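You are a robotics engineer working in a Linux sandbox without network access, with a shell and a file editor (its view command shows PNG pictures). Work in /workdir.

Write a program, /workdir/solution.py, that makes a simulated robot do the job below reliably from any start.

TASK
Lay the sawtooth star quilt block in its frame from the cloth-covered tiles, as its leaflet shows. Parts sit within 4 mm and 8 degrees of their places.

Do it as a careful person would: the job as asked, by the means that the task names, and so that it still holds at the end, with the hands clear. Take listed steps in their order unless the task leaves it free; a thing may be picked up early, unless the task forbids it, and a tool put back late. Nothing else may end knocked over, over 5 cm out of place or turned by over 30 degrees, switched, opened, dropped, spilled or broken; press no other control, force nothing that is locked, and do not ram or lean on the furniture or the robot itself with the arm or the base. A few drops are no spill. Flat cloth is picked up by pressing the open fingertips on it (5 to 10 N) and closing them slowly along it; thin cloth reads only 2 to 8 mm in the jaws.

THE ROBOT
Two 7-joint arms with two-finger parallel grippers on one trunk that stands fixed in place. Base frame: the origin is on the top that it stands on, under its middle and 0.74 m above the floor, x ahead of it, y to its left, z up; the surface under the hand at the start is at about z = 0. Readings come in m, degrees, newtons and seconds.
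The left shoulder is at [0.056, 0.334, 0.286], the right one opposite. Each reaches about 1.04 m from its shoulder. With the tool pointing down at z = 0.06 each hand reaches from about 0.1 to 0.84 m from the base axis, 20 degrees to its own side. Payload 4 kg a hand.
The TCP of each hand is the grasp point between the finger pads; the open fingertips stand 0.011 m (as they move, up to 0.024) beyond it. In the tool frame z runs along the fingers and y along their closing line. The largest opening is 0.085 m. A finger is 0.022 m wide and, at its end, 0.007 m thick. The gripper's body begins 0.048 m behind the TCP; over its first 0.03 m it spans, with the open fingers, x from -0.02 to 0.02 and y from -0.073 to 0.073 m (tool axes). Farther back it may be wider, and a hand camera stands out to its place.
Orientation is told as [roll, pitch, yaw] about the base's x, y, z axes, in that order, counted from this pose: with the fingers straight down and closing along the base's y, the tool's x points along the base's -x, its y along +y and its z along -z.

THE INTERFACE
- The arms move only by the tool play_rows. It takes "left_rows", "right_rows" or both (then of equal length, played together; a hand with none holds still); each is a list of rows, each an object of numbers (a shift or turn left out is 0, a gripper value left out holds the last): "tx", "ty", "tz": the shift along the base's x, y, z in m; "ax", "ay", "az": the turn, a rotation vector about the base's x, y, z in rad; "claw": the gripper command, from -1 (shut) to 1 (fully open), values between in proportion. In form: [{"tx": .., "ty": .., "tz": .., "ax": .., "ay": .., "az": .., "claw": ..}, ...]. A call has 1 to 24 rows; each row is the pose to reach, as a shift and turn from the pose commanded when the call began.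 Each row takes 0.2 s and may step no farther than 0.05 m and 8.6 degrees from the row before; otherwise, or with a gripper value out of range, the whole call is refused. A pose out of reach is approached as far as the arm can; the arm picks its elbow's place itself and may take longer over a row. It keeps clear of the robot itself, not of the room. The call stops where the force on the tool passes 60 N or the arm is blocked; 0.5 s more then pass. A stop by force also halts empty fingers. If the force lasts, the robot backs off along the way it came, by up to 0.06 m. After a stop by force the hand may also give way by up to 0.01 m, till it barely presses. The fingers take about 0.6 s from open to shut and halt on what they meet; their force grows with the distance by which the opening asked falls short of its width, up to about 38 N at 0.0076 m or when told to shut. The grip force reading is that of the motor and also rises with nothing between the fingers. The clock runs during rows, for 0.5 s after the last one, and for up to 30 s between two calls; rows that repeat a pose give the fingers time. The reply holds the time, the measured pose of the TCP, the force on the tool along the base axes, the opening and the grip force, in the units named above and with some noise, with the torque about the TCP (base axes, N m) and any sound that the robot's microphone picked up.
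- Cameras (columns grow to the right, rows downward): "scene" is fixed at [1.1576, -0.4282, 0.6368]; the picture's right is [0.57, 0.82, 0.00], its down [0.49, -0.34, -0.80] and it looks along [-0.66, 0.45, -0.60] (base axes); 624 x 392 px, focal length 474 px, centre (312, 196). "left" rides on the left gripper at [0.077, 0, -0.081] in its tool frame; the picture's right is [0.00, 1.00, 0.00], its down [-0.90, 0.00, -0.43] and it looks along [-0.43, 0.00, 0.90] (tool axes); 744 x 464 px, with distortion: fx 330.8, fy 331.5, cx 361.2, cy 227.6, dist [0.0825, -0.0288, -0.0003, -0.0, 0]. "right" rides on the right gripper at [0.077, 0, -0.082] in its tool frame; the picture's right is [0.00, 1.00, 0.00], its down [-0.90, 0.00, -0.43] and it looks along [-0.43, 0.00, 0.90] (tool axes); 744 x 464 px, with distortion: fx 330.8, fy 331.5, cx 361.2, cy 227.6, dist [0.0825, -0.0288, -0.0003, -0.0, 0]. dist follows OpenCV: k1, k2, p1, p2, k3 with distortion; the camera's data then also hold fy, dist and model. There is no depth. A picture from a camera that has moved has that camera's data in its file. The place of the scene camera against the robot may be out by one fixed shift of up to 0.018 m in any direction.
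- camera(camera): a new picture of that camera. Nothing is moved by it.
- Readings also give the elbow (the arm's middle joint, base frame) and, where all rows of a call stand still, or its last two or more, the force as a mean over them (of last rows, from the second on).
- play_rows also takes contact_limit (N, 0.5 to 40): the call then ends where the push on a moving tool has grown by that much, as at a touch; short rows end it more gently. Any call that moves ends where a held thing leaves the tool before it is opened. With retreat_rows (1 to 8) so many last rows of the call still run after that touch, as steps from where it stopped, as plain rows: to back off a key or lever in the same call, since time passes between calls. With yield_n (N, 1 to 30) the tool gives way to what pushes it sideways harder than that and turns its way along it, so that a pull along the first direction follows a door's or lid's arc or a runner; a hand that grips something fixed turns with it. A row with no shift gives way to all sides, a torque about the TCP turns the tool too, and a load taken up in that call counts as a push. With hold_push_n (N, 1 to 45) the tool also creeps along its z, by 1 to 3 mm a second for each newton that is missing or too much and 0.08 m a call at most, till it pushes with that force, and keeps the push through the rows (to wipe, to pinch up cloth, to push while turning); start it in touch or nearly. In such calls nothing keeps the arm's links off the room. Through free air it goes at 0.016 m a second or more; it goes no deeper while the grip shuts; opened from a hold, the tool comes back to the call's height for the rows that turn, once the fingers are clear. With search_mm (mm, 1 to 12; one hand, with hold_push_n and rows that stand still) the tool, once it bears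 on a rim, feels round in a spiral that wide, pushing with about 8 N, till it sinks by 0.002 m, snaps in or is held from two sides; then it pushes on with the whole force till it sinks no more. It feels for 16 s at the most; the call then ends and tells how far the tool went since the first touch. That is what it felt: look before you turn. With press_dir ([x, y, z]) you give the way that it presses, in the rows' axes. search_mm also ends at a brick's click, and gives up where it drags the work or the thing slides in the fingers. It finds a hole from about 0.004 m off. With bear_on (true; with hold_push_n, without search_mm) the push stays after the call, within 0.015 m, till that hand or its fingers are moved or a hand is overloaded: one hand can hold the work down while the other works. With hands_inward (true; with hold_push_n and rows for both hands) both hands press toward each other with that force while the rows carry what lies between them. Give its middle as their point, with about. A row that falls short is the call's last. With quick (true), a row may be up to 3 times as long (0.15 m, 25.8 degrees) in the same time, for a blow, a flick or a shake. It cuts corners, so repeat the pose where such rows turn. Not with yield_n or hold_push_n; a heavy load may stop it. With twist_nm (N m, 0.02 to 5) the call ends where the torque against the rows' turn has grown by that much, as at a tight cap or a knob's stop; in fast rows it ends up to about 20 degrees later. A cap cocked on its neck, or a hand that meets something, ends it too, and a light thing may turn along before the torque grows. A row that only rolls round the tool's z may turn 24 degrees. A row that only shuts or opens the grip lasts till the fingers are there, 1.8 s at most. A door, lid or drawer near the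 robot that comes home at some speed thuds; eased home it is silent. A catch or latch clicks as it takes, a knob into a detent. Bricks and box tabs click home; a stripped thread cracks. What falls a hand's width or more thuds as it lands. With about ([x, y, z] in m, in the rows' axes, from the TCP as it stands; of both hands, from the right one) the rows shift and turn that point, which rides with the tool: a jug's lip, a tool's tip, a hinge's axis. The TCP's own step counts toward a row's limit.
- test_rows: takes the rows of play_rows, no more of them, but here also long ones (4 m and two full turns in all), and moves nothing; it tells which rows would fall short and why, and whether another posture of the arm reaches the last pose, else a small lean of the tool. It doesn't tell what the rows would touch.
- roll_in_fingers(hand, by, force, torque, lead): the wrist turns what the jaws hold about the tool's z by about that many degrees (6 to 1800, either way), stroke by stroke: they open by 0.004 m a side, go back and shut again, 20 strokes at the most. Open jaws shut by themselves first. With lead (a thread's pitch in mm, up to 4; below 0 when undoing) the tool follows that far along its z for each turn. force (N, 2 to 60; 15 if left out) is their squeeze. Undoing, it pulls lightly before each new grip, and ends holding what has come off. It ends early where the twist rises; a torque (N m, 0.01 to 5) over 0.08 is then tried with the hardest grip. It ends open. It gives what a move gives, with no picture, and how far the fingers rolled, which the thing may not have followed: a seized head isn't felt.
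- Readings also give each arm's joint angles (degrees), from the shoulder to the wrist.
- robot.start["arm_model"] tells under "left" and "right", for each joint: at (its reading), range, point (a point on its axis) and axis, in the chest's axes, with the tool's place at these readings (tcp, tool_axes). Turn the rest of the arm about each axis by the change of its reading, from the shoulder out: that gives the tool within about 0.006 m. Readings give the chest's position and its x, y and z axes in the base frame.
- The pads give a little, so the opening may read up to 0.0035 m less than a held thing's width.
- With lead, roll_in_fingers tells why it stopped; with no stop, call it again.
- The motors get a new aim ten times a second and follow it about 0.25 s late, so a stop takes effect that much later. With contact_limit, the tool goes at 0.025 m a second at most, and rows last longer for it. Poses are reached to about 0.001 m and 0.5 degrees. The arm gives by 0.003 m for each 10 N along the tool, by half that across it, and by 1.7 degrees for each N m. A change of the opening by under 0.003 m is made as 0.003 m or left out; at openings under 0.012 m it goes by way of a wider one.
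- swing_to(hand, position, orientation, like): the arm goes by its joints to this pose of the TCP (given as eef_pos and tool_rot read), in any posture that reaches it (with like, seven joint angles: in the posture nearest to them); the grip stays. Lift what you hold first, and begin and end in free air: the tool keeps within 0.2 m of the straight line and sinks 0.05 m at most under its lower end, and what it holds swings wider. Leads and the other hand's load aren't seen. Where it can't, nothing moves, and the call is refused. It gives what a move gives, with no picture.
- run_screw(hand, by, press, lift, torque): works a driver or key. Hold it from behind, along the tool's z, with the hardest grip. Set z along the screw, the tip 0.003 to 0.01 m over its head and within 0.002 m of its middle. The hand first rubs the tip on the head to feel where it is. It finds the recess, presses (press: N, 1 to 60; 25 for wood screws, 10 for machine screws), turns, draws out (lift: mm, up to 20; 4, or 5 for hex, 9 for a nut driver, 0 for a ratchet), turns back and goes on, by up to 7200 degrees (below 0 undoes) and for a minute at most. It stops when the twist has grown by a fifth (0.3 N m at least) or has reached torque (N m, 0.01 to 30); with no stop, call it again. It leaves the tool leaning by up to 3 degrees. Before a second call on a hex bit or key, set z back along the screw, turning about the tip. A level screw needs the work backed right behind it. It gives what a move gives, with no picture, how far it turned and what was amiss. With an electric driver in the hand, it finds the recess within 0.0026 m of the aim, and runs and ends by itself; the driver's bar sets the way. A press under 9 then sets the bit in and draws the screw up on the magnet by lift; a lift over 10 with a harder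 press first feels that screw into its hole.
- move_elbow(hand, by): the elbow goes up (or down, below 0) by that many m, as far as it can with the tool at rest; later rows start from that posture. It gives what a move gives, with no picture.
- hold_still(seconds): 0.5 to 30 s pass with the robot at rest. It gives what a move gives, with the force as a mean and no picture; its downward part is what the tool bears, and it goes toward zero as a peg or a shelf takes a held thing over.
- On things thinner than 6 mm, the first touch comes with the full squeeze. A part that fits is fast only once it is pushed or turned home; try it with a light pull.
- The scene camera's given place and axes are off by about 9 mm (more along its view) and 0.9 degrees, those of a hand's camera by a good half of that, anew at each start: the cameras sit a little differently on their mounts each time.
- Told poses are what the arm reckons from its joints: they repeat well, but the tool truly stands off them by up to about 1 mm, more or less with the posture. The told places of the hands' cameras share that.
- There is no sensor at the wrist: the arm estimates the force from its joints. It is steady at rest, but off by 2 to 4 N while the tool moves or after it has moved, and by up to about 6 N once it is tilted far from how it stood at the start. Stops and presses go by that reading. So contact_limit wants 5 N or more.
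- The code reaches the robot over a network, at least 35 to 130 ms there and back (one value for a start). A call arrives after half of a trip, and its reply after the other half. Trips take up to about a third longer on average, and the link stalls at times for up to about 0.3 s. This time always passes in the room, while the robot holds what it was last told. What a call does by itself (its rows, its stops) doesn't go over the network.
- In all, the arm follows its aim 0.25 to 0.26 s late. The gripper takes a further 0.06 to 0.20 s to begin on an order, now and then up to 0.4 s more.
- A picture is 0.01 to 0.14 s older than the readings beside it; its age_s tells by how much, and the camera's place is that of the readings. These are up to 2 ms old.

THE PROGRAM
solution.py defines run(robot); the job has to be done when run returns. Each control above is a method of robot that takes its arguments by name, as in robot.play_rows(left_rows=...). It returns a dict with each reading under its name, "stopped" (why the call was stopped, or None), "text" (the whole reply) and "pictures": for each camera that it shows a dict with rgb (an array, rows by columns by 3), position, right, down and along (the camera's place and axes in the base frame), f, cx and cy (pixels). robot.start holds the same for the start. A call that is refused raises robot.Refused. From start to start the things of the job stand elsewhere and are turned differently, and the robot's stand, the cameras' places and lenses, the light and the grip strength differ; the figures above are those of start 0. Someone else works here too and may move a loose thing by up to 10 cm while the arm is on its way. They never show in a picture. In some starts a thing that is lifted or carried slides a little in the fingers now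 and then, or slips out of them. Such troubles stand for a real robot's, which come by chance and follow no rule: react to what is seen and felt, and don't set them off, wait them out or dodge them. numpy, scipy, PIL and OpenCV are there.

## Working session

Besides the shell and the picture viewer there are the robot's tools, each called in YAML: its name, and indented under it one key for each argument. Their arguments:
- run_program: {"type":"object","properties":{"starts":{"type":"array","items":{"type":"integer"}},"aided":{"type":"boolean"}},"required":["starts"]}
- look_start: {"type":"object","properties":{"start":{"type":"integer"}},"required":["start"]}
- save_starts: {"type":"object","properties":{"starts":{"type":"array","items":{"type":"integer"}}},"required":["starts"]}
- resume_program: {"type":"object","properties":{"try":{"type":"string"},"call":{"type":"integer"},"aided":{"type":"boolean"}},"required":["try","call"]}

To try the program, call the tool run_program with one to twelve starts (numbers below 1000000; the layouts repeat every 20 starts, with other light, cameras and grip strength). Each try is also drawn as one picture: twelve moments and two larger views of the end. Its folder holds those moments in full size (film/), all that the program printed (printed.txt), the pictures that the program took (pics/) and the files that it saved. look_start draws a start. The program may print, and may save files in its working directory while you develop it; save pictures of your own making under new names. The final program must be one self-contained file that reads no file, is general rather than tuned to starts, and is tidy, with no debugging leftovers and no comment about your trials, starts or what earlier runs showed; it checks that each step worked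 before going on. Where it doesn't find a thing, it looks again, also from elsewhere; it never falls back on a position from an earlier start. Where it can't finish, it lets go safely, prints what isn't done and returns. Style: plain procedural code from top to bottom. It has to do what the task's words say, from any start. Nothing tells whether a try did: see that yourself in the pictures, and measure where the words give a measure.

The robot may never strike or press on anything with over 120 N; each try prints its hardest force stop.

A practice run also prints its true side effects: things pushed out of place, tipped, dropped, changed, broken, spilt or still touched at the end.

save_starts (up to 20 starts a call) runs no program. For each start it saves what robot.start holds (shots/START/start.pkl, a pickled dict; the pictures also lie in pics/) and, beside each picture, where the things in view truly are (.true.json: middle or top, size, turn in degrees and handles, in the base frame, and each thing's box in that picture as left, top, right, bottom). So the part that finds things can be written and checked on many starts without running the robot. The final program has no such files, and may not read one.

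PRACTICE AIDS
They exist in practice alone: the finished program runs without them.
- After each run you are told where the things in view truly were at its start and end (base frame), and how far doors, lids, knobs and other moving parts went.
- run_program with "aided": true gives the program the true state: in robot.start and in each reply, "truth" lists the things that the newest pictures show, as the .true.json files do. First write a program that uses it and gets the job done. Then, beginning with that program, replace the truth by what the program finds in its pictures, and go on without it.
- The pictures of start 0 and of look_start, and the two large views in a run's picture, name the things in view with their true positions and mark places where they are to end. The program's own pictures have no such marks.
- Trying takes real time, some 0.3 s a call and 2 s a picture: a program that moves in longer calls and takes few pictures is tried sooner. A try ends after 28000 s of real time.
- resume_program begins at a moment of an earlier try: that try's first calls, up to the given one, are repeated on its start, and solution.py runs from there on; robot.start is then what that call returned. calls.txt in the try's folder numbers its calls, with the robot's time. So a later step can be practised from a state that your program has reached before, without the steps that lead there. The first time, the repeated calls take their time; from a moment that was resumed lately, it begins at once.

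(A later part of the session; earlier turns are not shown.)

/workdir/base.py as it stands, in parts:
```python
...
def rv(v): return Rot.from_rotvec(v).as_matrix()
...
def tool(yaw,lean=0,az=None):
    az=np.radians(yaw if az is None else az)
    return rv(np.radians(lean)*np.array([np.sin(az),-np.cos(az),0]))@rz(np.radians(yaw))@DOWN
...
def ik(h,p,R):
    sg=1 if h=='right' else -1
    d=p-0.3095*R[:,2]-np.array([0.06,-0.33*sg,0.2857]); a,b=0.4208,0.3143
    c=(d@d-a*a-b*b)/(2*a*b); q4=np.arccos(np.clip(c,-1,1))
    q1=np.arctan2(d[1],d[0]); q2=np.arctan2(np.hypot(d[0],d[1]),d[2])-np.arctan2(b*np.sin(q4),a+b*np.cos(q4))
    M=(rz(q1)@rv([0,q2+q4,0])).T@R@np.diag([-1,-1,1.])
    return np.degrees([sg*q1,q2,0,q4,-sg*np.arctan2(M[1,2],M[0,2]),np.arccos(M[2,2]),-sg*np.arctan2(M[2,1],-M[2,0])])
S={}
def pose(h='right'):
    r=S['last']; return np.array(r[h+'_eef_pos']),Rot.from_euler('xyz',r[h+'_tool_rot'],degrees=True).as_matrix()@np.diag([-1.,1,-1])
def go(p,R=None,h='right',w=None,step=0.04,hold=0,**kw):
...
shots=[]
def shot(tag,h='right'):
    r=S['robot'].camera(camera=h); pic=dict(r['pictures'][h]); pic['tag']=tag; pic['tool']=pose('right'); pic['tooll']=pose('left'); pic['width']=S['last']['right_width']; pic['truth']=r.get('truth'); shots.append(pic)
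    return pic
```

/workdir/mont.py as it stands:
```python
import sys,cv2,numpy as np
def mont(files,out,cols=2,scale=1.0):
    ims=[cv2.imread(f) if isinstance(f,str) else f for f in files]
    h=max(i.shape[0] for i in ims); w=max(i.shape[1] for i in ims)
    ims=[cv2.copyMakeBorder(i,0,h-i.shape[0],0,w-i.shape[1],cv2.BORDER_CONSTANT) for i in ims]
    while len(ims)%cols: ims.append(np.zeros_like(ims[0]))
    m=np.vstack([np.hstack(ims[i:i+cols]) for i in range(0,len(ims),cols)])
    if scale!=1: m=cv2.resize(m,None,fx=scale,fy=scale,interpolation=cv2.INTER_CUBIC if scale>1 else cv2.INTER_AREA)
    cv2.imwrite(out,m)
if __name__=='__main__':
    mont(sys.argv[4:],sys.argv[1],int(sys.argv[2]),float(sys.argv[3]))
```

run_program:
  starts: [0]

```text
start 0: the program ran to its end; ended at 86 s after 57 calls; force stops 0; side effects: none; picture: runs/004_start0/film.png
truly, at the start (base frame, m): block frame middle [0.54, 0.035, 0.016], turned 0.0 degrees; large square tile middle [0.715, 0.09, 0.021], turned 6.0 degrees; small square tile middle [0.265, 0.119, 0.021], turned 36.0 degrees; large triangle tile middle [0.715, -0.012, 0.021], turned -6.0 degrees; small triangle tile middle [0.081, 0.178, 0.017], turned 177.0 degrees; small triangle tile middle [0.226, -0.135, 0.013], turned 27.0 degrees; small square tile middle [0.179, 0.187, 0.018], turned -22.0 degrees; large triangle tile middle [0.861, -0.043, 0.021], turned -126.0 degrees; small triangle tile middle [0.261, 0.042, 0.021], turned 7.0 degrees; small triangle tile middle [0.472, -0.093, 0.021], turned -12.0 degrees; small square tile middle [0.326, 0.131, 0.021], turned -11.0 degrees; large triangle tile middle [0.882, 0.059, 0.021], turned 161.0 degrees; small triangle tile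 middle [0.329, 0.042, 0.021], turned 14.0 degrees; small triangle tile middle [0.379, -0.112, 0.019], turned 146.0 degrees; small square tile middle [0.409, 0.136, 0.021], turned 148.0 degrees; large triangle tile middle [0.85, 0.126, 0.021], turned -3.0 degrees
truly, at the end (base frame, m): block frame middle [0.54, 0.035, 0.016], turned 0.0 degrees; large square tile middle [0.715, 0.09, 0.021], turned 6.0 degrees; small square tile middle [0.265, 0.119, 0.021], turned 36.0 degrees; large triangle tile middle [0.715, -0.012, 0.021], turned -6.0 degrees; small triangle tile middle [0.081, 0.178, 0.017], turned 177.0 degrees; small triangle tile middle [0.226, -0.135, 0.013], turned 27.0 degrees; small square tile middle [0.179, 0.187, 0.018], turned -22.0 degrees; large triangle tile middle [0.861, -0.043, 0.021], turned -126.0 degrees; small triangle tile middle [0.261, 0.042, 0.021], turned 7.0 degrees; small triangle tile middle [0.472, -0.093, 0.021], turned -12.0 degrees; small square tile middle [0.326, 0.131, 0.021], turned -11.0 degrees; large triangle tile middle [0.712, -0.196, 0.013], turned 161.0 degrees; small triangle tile middle [0.551, 0.036, 0.028], turned -45.0 degrees; small triangle tile middle [0.379, -0.112, 0.019], turned 146.0 degrees; small square tile middle [0.409, 0.136, 0.021], turned 148.0 degrees; large triangle tile middle [0.85, 0.126, 0.021], turned -3.0 degrees
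 2.8]
go right [ 0.7    -0.2     0.0861] err [0.1    0.1    0.2579] 0.1 [-13.6, 49.1, -27.4, 106.4, -3.5, -13.6, 32.0] ik [   5.   45.    0.  107. -135.   21.  152.] w 0.0127 38.0 [4.1, 0.2, 1.4]
go right [ 0.7    -0.2     0.0361] err [0.3    0.8    0.3579] 0.2 [-13.3, 55.8, -26.9, 106.3, -1.1, -19.7, 32.6] ik [   5.   51.    0.  107. -144.   26.  162.] w 0.0127 37.6 [3.0, 0.8, 3.7]
go right [ 0.7    -0.2     0.0361] err [-0.4    -0.4    -0.5421] 0.0 [-13.5, 55.9, -27.0, 106.4, -1.0, -19.8, 32.6] ik [   5.   52.    0.  107. -145.   26.  163.] w 0.0304 0.1 [3.1, 0.2, 3.1]
go right [ 0.7    -0.2     0.0861] err [ 0.1    -0.2    -0.2421] 0.0 [-13.7, 49.2, -27.3, 106.5, -2.5, -13.8, 31.2] ik [   5.   45.    0.  107. -135.   21.  153.] w 0.0304 0.1 [2.9, -0.1, 1.0]
go right [0.936  0.0538 0.0729] err [-0.2037  0.3316 -0.4558] 0.17 [25.5, 80.7, 11.3, 24.6, -17.9, 25.3, 7.8] ik [24. 81.  0. 24. -1. 25.  1.] w 0.0304 0.1 [3.8, -0.4, 0.8]
go right [0.935  0.0533 0.0715] err [ 0.1667 -0.8364  0.5285] 0.12 [25.1, 78.1, 6.7, 34.7, -18.6, 12.8, 13.0] ik [24. 78.  0. 34. -2. 12.  2.] w 0.0304 0.1 [3.9, -0.2, 1.3]
go right [0.9342 0.053  0.07  ] err [ 0.5231  0.7449 -0.1   ] 0.21 [23.6, 77.7, 0.4, 40.7, -17.7, 1.9, 17.7] ik [ 24.  78.   0.  41. -19.   1.  19.] w 0.0304 0.1 [4.7, 0.7, 1.1]
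go right [0.9542 0.053  0.07  ] err [-0.4769 -0.1551  0.3   ] 0.23 [23.4, 81.1, 2.6, 32.5, -18.2, 6.6, 16.5] ik [23. 81.  0. 32. -8.  7.  9.] w 0.0304 0.1 [4.4, -0.3, 1.4]
go right [0.9531 0.0525 0.0675] err [-0.0595 -0.4576 -0.9921] 0.25 [18.2, 82.7, -15.5, 39.4, -12.5, -9.7, 28.1] ik [  23.   82.    0.   40. -173.    9.  174.] w 0.0304 0.1 [4.8, -0.3, 2.3]
go right [ 0.6  -0.1   0.15] err [-0.1  0.4  1.3] 0.62 [33.1, 45.3, 20.4, 69.2, -15.8, 67.5, 7.4] ik [23. 45.  0. 68. -0. 67. -3.] w 0.0304 0.0 [1.4, -0.3, 1.1]
go left [0.25 0.35 0.38] err [ 0.2  0.4 -0.1] 0.25 [-59.1, -21.1, -30.6, 105.9, -10.5, 92.6, -30.2] ik [ -6. -17.   0. 107.   0.  90. -54.] w 0.0851 0.1 [-0.6, -0.4, -0.4]
go right [ 0.36 -0.02  0.3 ] err [ 0.2 -0.8 -0.4] 0.28 [64.7, 18.2, 26.3, 87.4, -8.0, 76.4, -37.5] ik [ 46.  18.   0.  87.  -0.  76. -46.] w 0.0196 0.0 [1.5, -0.2, 0.4]
go left [0.33 0.14 0.38] err [ 0.  -0.8  0.6] 0.44 [-54.4, -0.1, -36.2, 123.2, -58.3, 83.5, -50.4] ik [-17.  -1.   0. 124. -58.  83. -50.] w 0.0851 0.1 [-0.9, 0.6, 1.1]
go right [ 0.36 -0.02  0.3 ] err [0.2 0.5 0.4] 0.3 [77.1, 20.3, 44.4, 88.0, -14.4, 77.4, -121.2] ik [  46.   18.    0.   87.   -0.   76. -136.] w 0.0196 0.0 [0.0, 0.7, 1.8]
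```

```bash
cd /workdir; head -90 runs/004_start0/printed.txt | cut -c1-230 | grep -v '^right_\|^chest\|^left_' | sed 's/ik \[[^]]*\]//' | head -36; python3 -c "
import pickle,cv2,numpy as np
from mont import mont
s=pickle.load(open('runs/004_start0/x_shots.pkl','rb'))
print([p['tag'] for p in s])
g=lambda p:np.clip(p['rgb'][...,::-1]*1.5,0,255).astype(np.uint8)
mont([g(p)[150:430,190:530] for p in s[:14]],'v/a.png',5,1.1)
mont([p['rgb'][...,::-1] for p in s[14:]],'v/b.png',2,1.2)
"
```

```text
go left [0.3965 0.2333 0.4   ] err [-0.4 -0.1  0.3] 0.14 [-42.8, 27.1, -93.4, 82.8, 27.3, 97.8, 132.9]  w 0.0851 0.1 [-0.9, -0.3, 0.5]
go right [ 0.45 -0.2   0.1 ] err [-1.2  0.   0.6] 0.36 [30.6, 30.0, 17.1, 111.1, -13.1, 40.6, 14.1]  w 0.0127 0.1 [-0.8, -0.1, 1.1]
go right [ 0.45 -0.2   0.03] err [1.  0.4 0.6] 0.24 [27.5, 38.5, 13.0, 113.6, -16.5, 29.4, 17.1]  w 0.0127 0.1 [-0.2, -1.5, 1.5]
   !! stopped in row 7 (right hand): the force on the tool changed by as much as was asked; the commanded pose now lies on the row's line, as far along as the tool got ["stopped in row 7 (right hand): the force on the tool changed
go right [ 0.45  -0.2    0.018] err [0.5 0.  6.4] 0.1 [27.1, 39.3, 12.6, 113.8, -16.7, 28.4, 17.4]  w 0.0127 0.1 [0.2, -0.9, 2.5]
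time: 17.4
right joints allow a turn about the tool's z of: [240.0, -230.0]
stopped in row 7 (right hand): the force on the tool changed by as much as was asked; the commanded pose now lies on the row's line, as far along as the tool got
touch 0.013 [0.4507, -0.1998, 0.0245] [0.3, -0.8, 2.1]
go right [ 0.45 -0.2   0.03] err [-0.6 -0.2  0. ] 0.0 [27.4, 38.5, 12.9, 113.9, -16.5, 29.1, 17.1]  w 0.03 0.0 [0.2, -1.6, 0.9]
   !! stopped in row 7 (right hand): the force on the tool changed by as much as was asked; the commanded pose now lies on the row's line, as far along as the tool got ["stopped in row 7 (right hand): the force on the tool changed
go right [ 0.45  -0.2    0.018] err [-0.2 -0.1  5.5] 0.14 [27.0, 39.3, 12.4, 113.9, -16.7, 28.2, 17.3]  w 0.03 0.1 [0.1, 0.1, 2.8]
time: 21.9
right joints allow a turn about the tool's z of: [240.0, -230.0]
stopped in row 7 (right hand): the force on the tool changed by as much as was asked; the commanded pose now lies on the row's line, as far along as the tool got
touch 0.03 [0.4498, -0.2, 0.0235] [0.1, 0.2, 2.5]
go right [ 0.45 -0.2   0.1 ] err [ 0.1 -0.6  0.5] 0.1 [29.8, 30.0, 16.2, 111.1, -12.4, 40.3, 13.7]  w 0.03 0.0 [0.5, -0.3, 1.8]
go right [0.3227 0.033  0.075 ] err [-0.2  0.7 -0.8] 0.22 [58.0, 36.1, 6.0, 104.2, -5.5, 40.1, 9.9]  w 0.03 0.1 [0.8, -0.9, 2.2]
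go right [0.3227 0.033  0.042 ] err [ 0.2 -0.3  0. ] 0.0 [57.4, 39.7, 5.3, 105.5, -5.8, 35.3, 10.3]  w 0.03 0.0 [-0.6, -0.3, 2.1]
go right [0.3227 0.033  0.042 ] err [ 0.2 -0.3  0. ] 0.0 [57.5, 39.7, 5.3, 105.5, -5.8, 35.3, 10.3]  w 0.0199 0.1 [-0.5, -0.3, 2.0]
go right [0.3227 0.033  0.042 ] err [ 0.3 -0.3  0.1] 0.0 [57.4, 39.7, 5.3, 105.5, -5.8, 35.3, 10.3]  w 0.0127 37.5 [-0.4, -0.3, 2.3]
go right [0.3227 0.033  0.08  ] err [-0.2  0.7  0.6] 0.0 [57.9, 35.5, 5.7, 103.9, -5.0, 41.1, 9.5]  w 0.0127 37.6 [0.9, -0.9, -0.2]
go right [0.54  0.035 0.08 ] err [ 0.1 -0.2 -0.6] 0.25 [47.3, 52.5, 21.1, 69.1, -19.0, 61.5, -24.7]  w 0.0127 37.9 [0.6, -0.6, 1.3]
go right [0.54  0.035 0.055] err [-0.7 -0.2  0. ] 0.14 [47.1, 54.3, 20.5, 70.2, -19.5, 58.5, -24.3]  w 0.0127 37.7 [0.4, -1.0, 1.2]
   !! stopped in row 12 (right hand): the force on the tool changed by as much as was asked; the commanded pose now lies on the row's line, as far along as the tool got ["stopped in row 12 (right hand): the force on the tool chang
go right [0.54  0.035 0.044] err [-0.3  0.4  5.2] 0.0 [47.0, 54.9, 20.3, 70.2, -19.5, 58.0, -24.3]  w 0.0127 37.9 [0.6, -0.5, 1.8]
touch [0.5398, 0.0355, 0.0492] [0.7, -0.3, 1.5]
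go right [0.5398 0.0355 0.0492] err [0. 0. 0.] 0.0 [47.0, 54.9, 20.3, 70.2, -19.5, 58.0, -24.3]  w 0.0177 0.1 [1.0, -0.4, 1.1]
go right [0.54  0.035 0.08 ] err [ 0.6 -0.1 -0.1] 0.14 [47.0, 52.6, 20.7, 68.7, -18.6, 61.8, -24.9]  w 0.0177 0.1 [1.2, -1.0, 1.1]
go right [0.8405 0.0407 0.1141] err [-0.0891 -0.1005 -0.0421] 0.2 [27.5, 61.6, 5.8, 57.6, -15.1, 16.4, 11.6]  w 0.0296 0.1 [3.1, 0.4, 2.0]
go right [0.8705 0.0557 0.0791] err [-0.4891 -0.2005 -0.0421] 0.14 [27.7, 69.5, 7.2, 46.0, -15.1, 20.1, 9.9]  w 0.0296 0.1 [2.6, -1.0, 2.2]
go right [0.8705 0.0557 0.0441] err [-0.4891  0.0995 -0.2421] 0.0 [27.4, 72.5, 6.4, 45.8, -15.2, 17.2, 10.4]  w 0.0296 0.1 [3.2, -1.3, 2.2]
go right [0.8705 0.0557 0.0441] err [ 0.6109 -0.4005  0.1579] 0.1 [27.3, 72.6, 6.3, 45.6, -15.1, 17.3, 10.5]  w 0.0127 37.4 [4.1, -0.3, 3.5]
go right [0.8705 0.0557 0.0841] err [-0.1891  0.1995  0.0579] 0.08 [27.7, 69.2, 7.2, 45.8, -14.8, 20.7, 9.6]  w 0.0127 37.9 [3.2, -1.1, 2.8]
go right [ 0.7    -0.2     0.0861] err [0.1    0.1    0.2579] 0.1 [-13.6, 49.1, -27.4, 106.4, -3.5, -13.6, 32.0]  w 0.0127 38.0 [4.1, 0.2, 1.4]
go right [ 0.7    -0.2     0.0361] err [0.3    0.8    0.3579] 0.2 [-13.3, 55.8, -26.9, 106.3, -1.1, -19.7, 32.6]  w 0.0127 37.6 [3.0, 0.8, 3.7]
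['pre', 'down', 'grip', 'lift', 'hover', 'set', 'open', 'after', 'farpre', 'fardown', 'fargrip', 'farlift', 'far2', 'far3', 'gripA', 'gripB']
```

View /workdir/v/a.png

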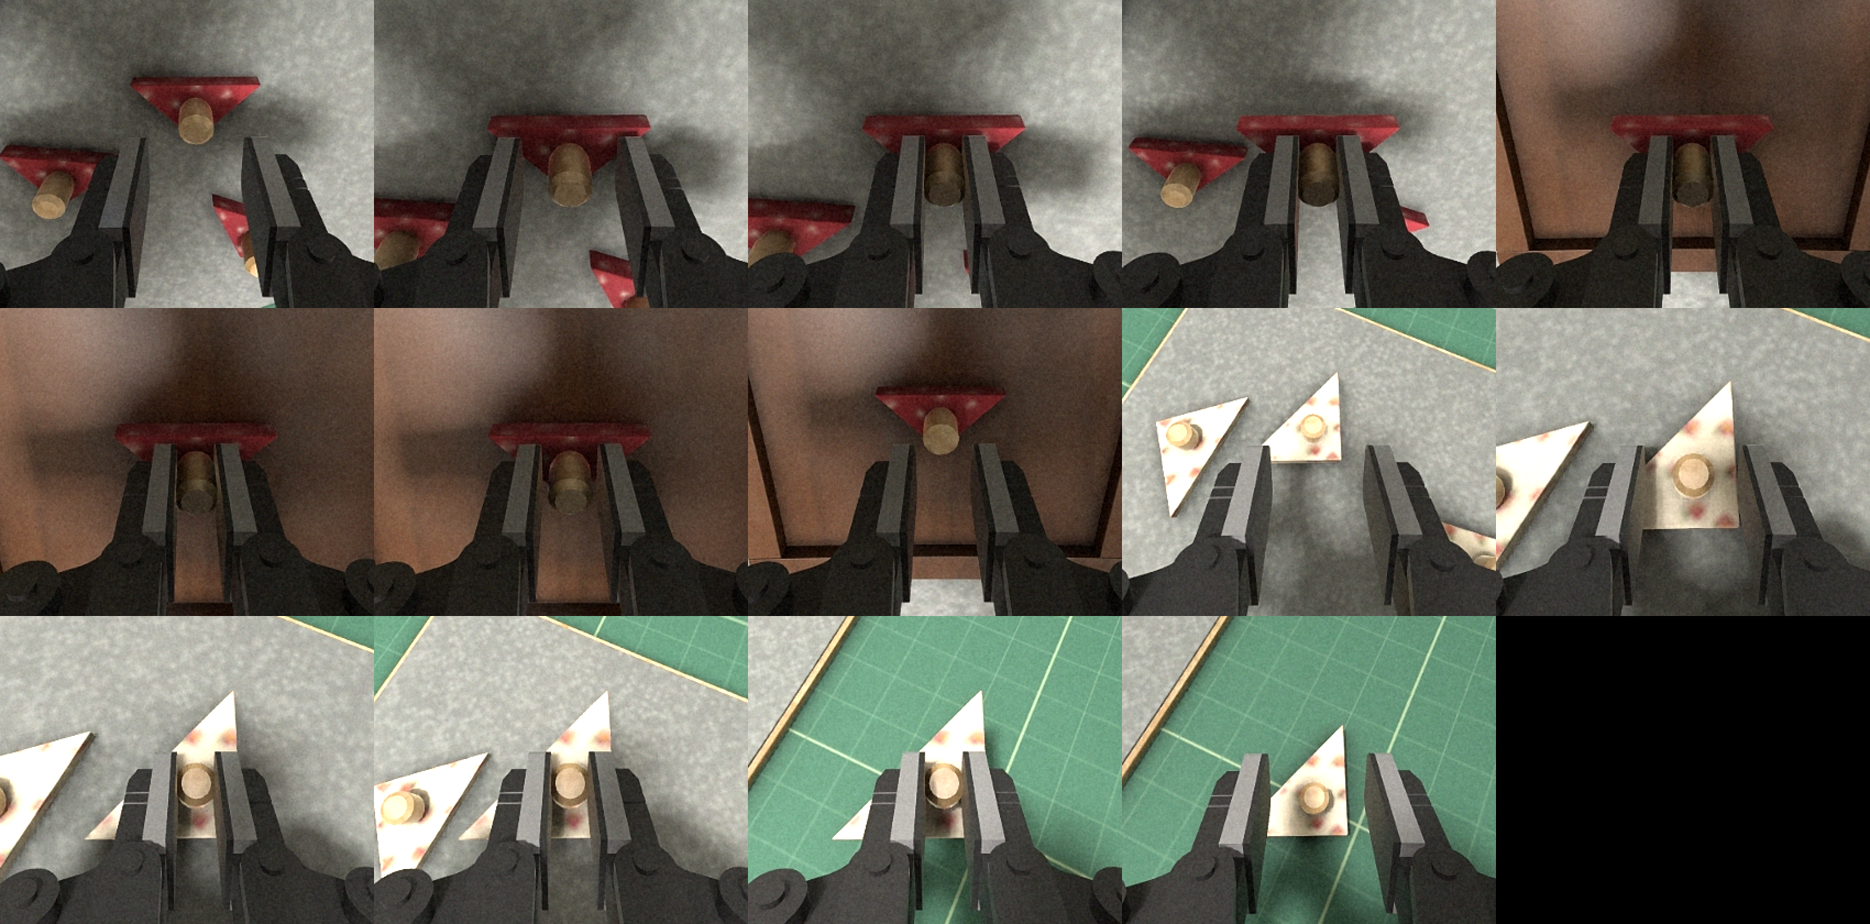

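View /workdir/v/b.png

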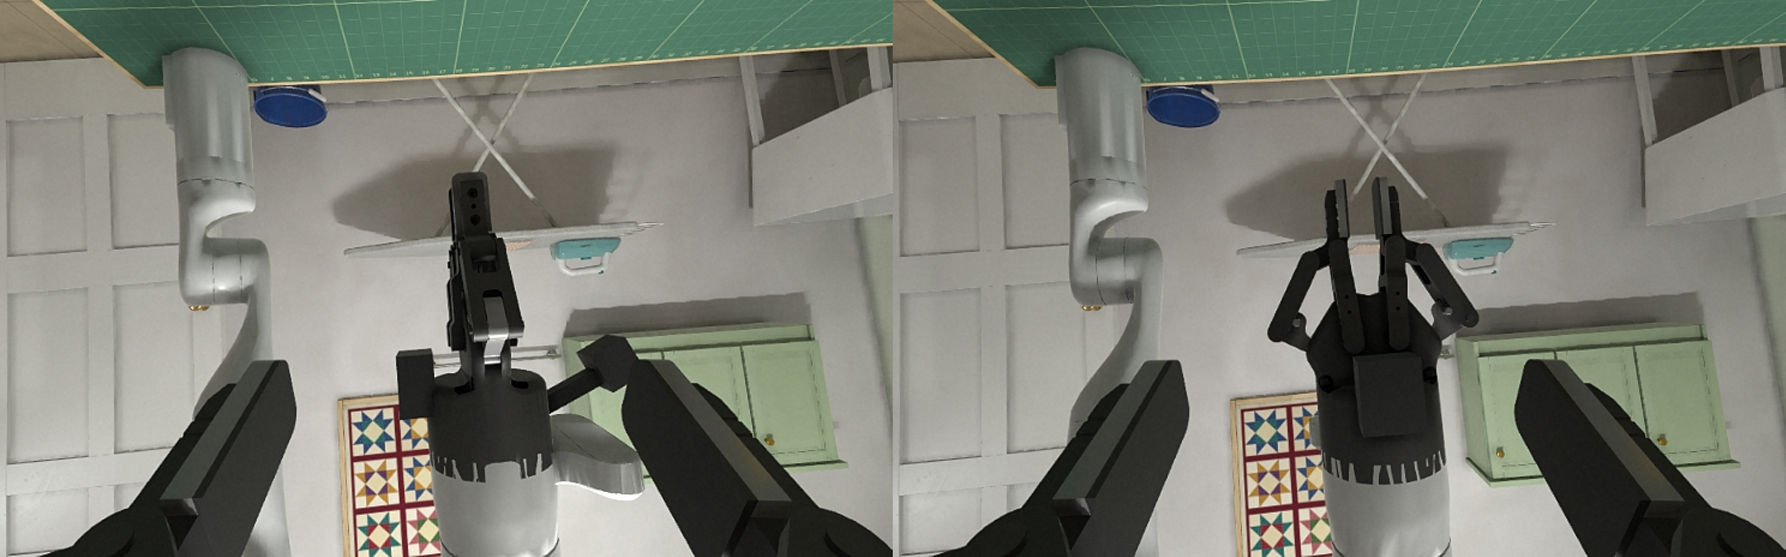

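```bash
cd /workdir; cat > t2.py <<'EOF'
import pickle,cv2,numpy as np
from mont import mont
from base import rv
s=pickle.load(open('runs/004_start0/x_shots.pkl','rb'))
def plane(p,cam,axis,val,ur,zr,px=0.00025):
    R=np.c_[p['right'],p['down'],p['along']]; C=p['position']+R@cam[:3]*1e-3; R=R@rv(cam[3:]*1e-2)
    u,z=np.meshgrid(np.arange(*ur,px),np.arange(*zr,px)); v=np.full(u.shape,val)
    X=np.stack([v,u,z] if axis==0 else [u,v,z],-1)@p['tool'][1].T+p['tool'][0]
    c=(X-C)@R; q=c[...,:2]/c[...,2:]; r2=(q*q).sum(-1,keepdims=True); q=q*(1+.0825*r2-.0288*r2*r2)*[330.8,331.5]+[361.2,227.6]
    im=cv2.remap(p['rgb'][...,::-1].copy(),q[...,0].astype(np.float32),q[...,1].astype(np.float32),cv2.INTER_CUBIC)
    im=(255*(im/255.)**.55).astype(np.uint8)
    for k in np.arange(-.2,.2,.01):
        a=int(round((k-ur[0])/px)); b=int(round((k-zr[0])/px)); col=(0,0,255) if abs(k)<1e-6 else (0,200,200)
        if 0<=a<im.shape[1]: im[::4,a]=col
        if 0<=b<im.shape[0]: im[b,::4]=col
    return im
z=np.zeros(6)
mont([plane(s[15],z,0,0.008,(-.08,.08),(-.12,.04)),plane(s[14],z,1,-0.02,(-.07,.11),(-.12,.04)),plane(s[1],np.array([-1.95,1.08,12.2,.25,.38,.26]),0,0.011,(-.06,.06),(-.06,.04),.0002)],'v/a.png',3)
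EOF
python3 t2.py
```

```text
(no output)
```

View /workdir/v/a.png

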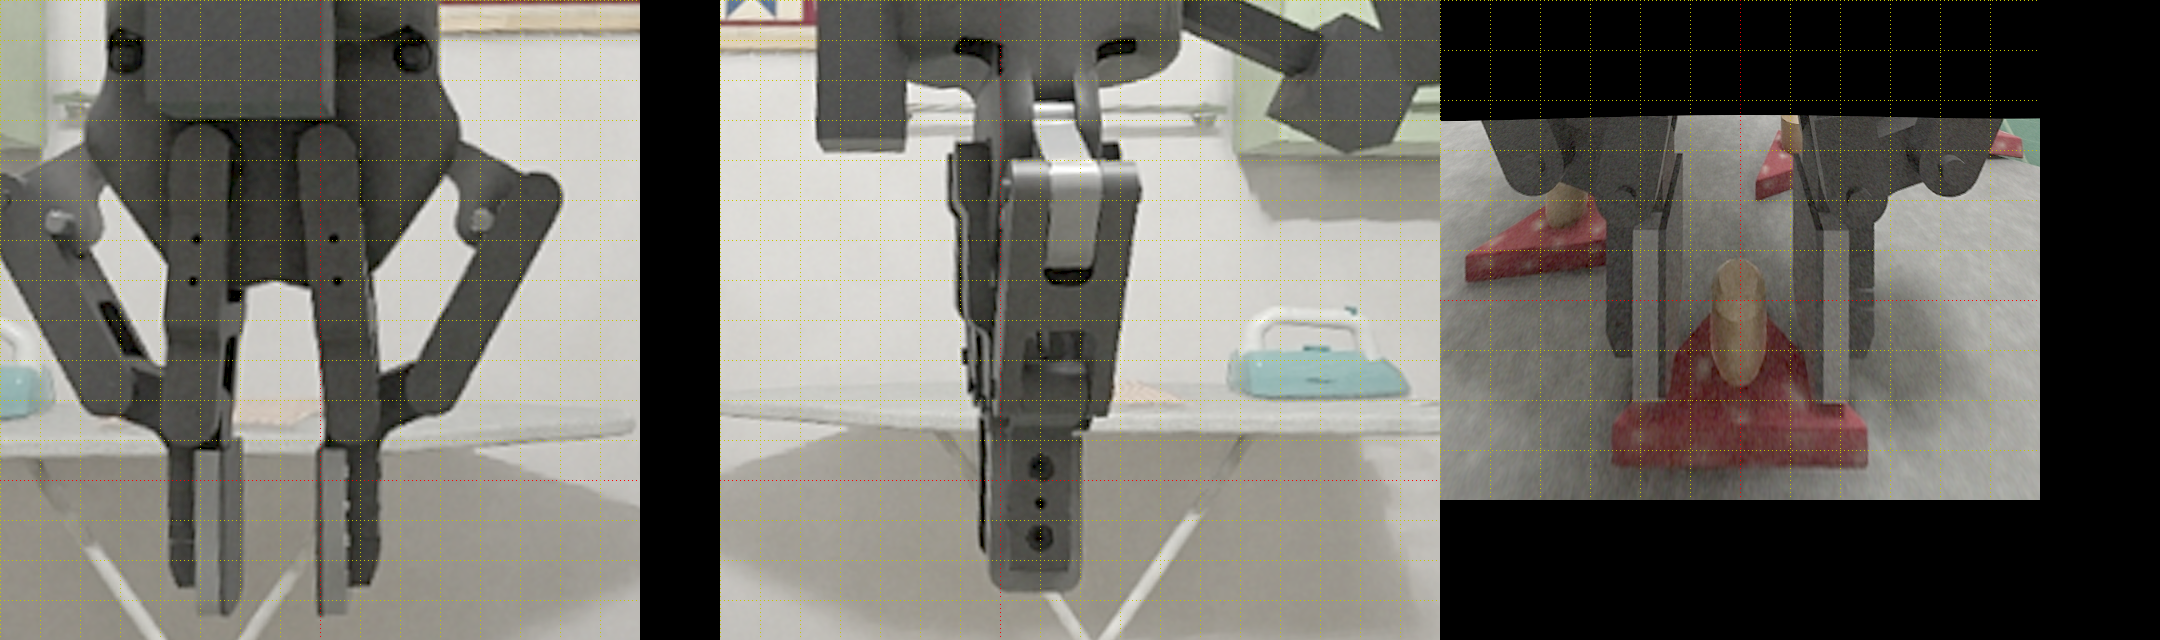

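```bash
cd /workdir; cat base.py > solution.py; cat >> solution.py <<'EOF'
def run(robot):
    S['robot']=robot; S['last']=robot.start
    t0=time.time()
    for c,p in robot.start['pictures'].items():
        p=dict(p); p['tag']='start_'+c; p['tool']=pose('right'); p['width']=0.085; p['truth']=robot.start['truth']; shots.append(p)
    p,R=pose('left'); go([p[0],p[1],0.38],h='left')
    S['last']=robot.swing_to(hand='left',position=[0.2,0.62,0.38],orientation=[0,0,-120],like=list(ik('left',np.array([0.2,0.62,0.38]),tool(60))))
    F=np.array([t for t in robot.start['truth'] if t['name']=='block frame'][0]['centre']); F[2]=0
    go([0.55,-0.05,0.2],tool(90),hold=1); shot('hub')
    for yaw in (135,45,-30,-90):
        go(F+[0,0,0.14],tool(yaw),hold=2); shot(f'frame{yaw}')
    for x,y,yaw,lean,az in [(0.42,-0.05,0,0,0),(0.30,-0.08,0,0,0),(0.2,-0.08,0,20,180),(0.2,0.08,30,20,170),(0.36,0.06,-30,0,0),(0.58,-0.08,0,0,0),(0.70,-0.02,0,15,25),(0.8,-0.03,10,32,25),(0.87,0.05,20,45,25)]:
        go([x,y,0.2],tool(yaw,lean,az),hold=1); shot(f'survey{x},{y}')
    print(time.time()-t0)
    pickle.dump(shots,open('x_shots.pkl','wb'))
EOF
```

```text
(no output)
```

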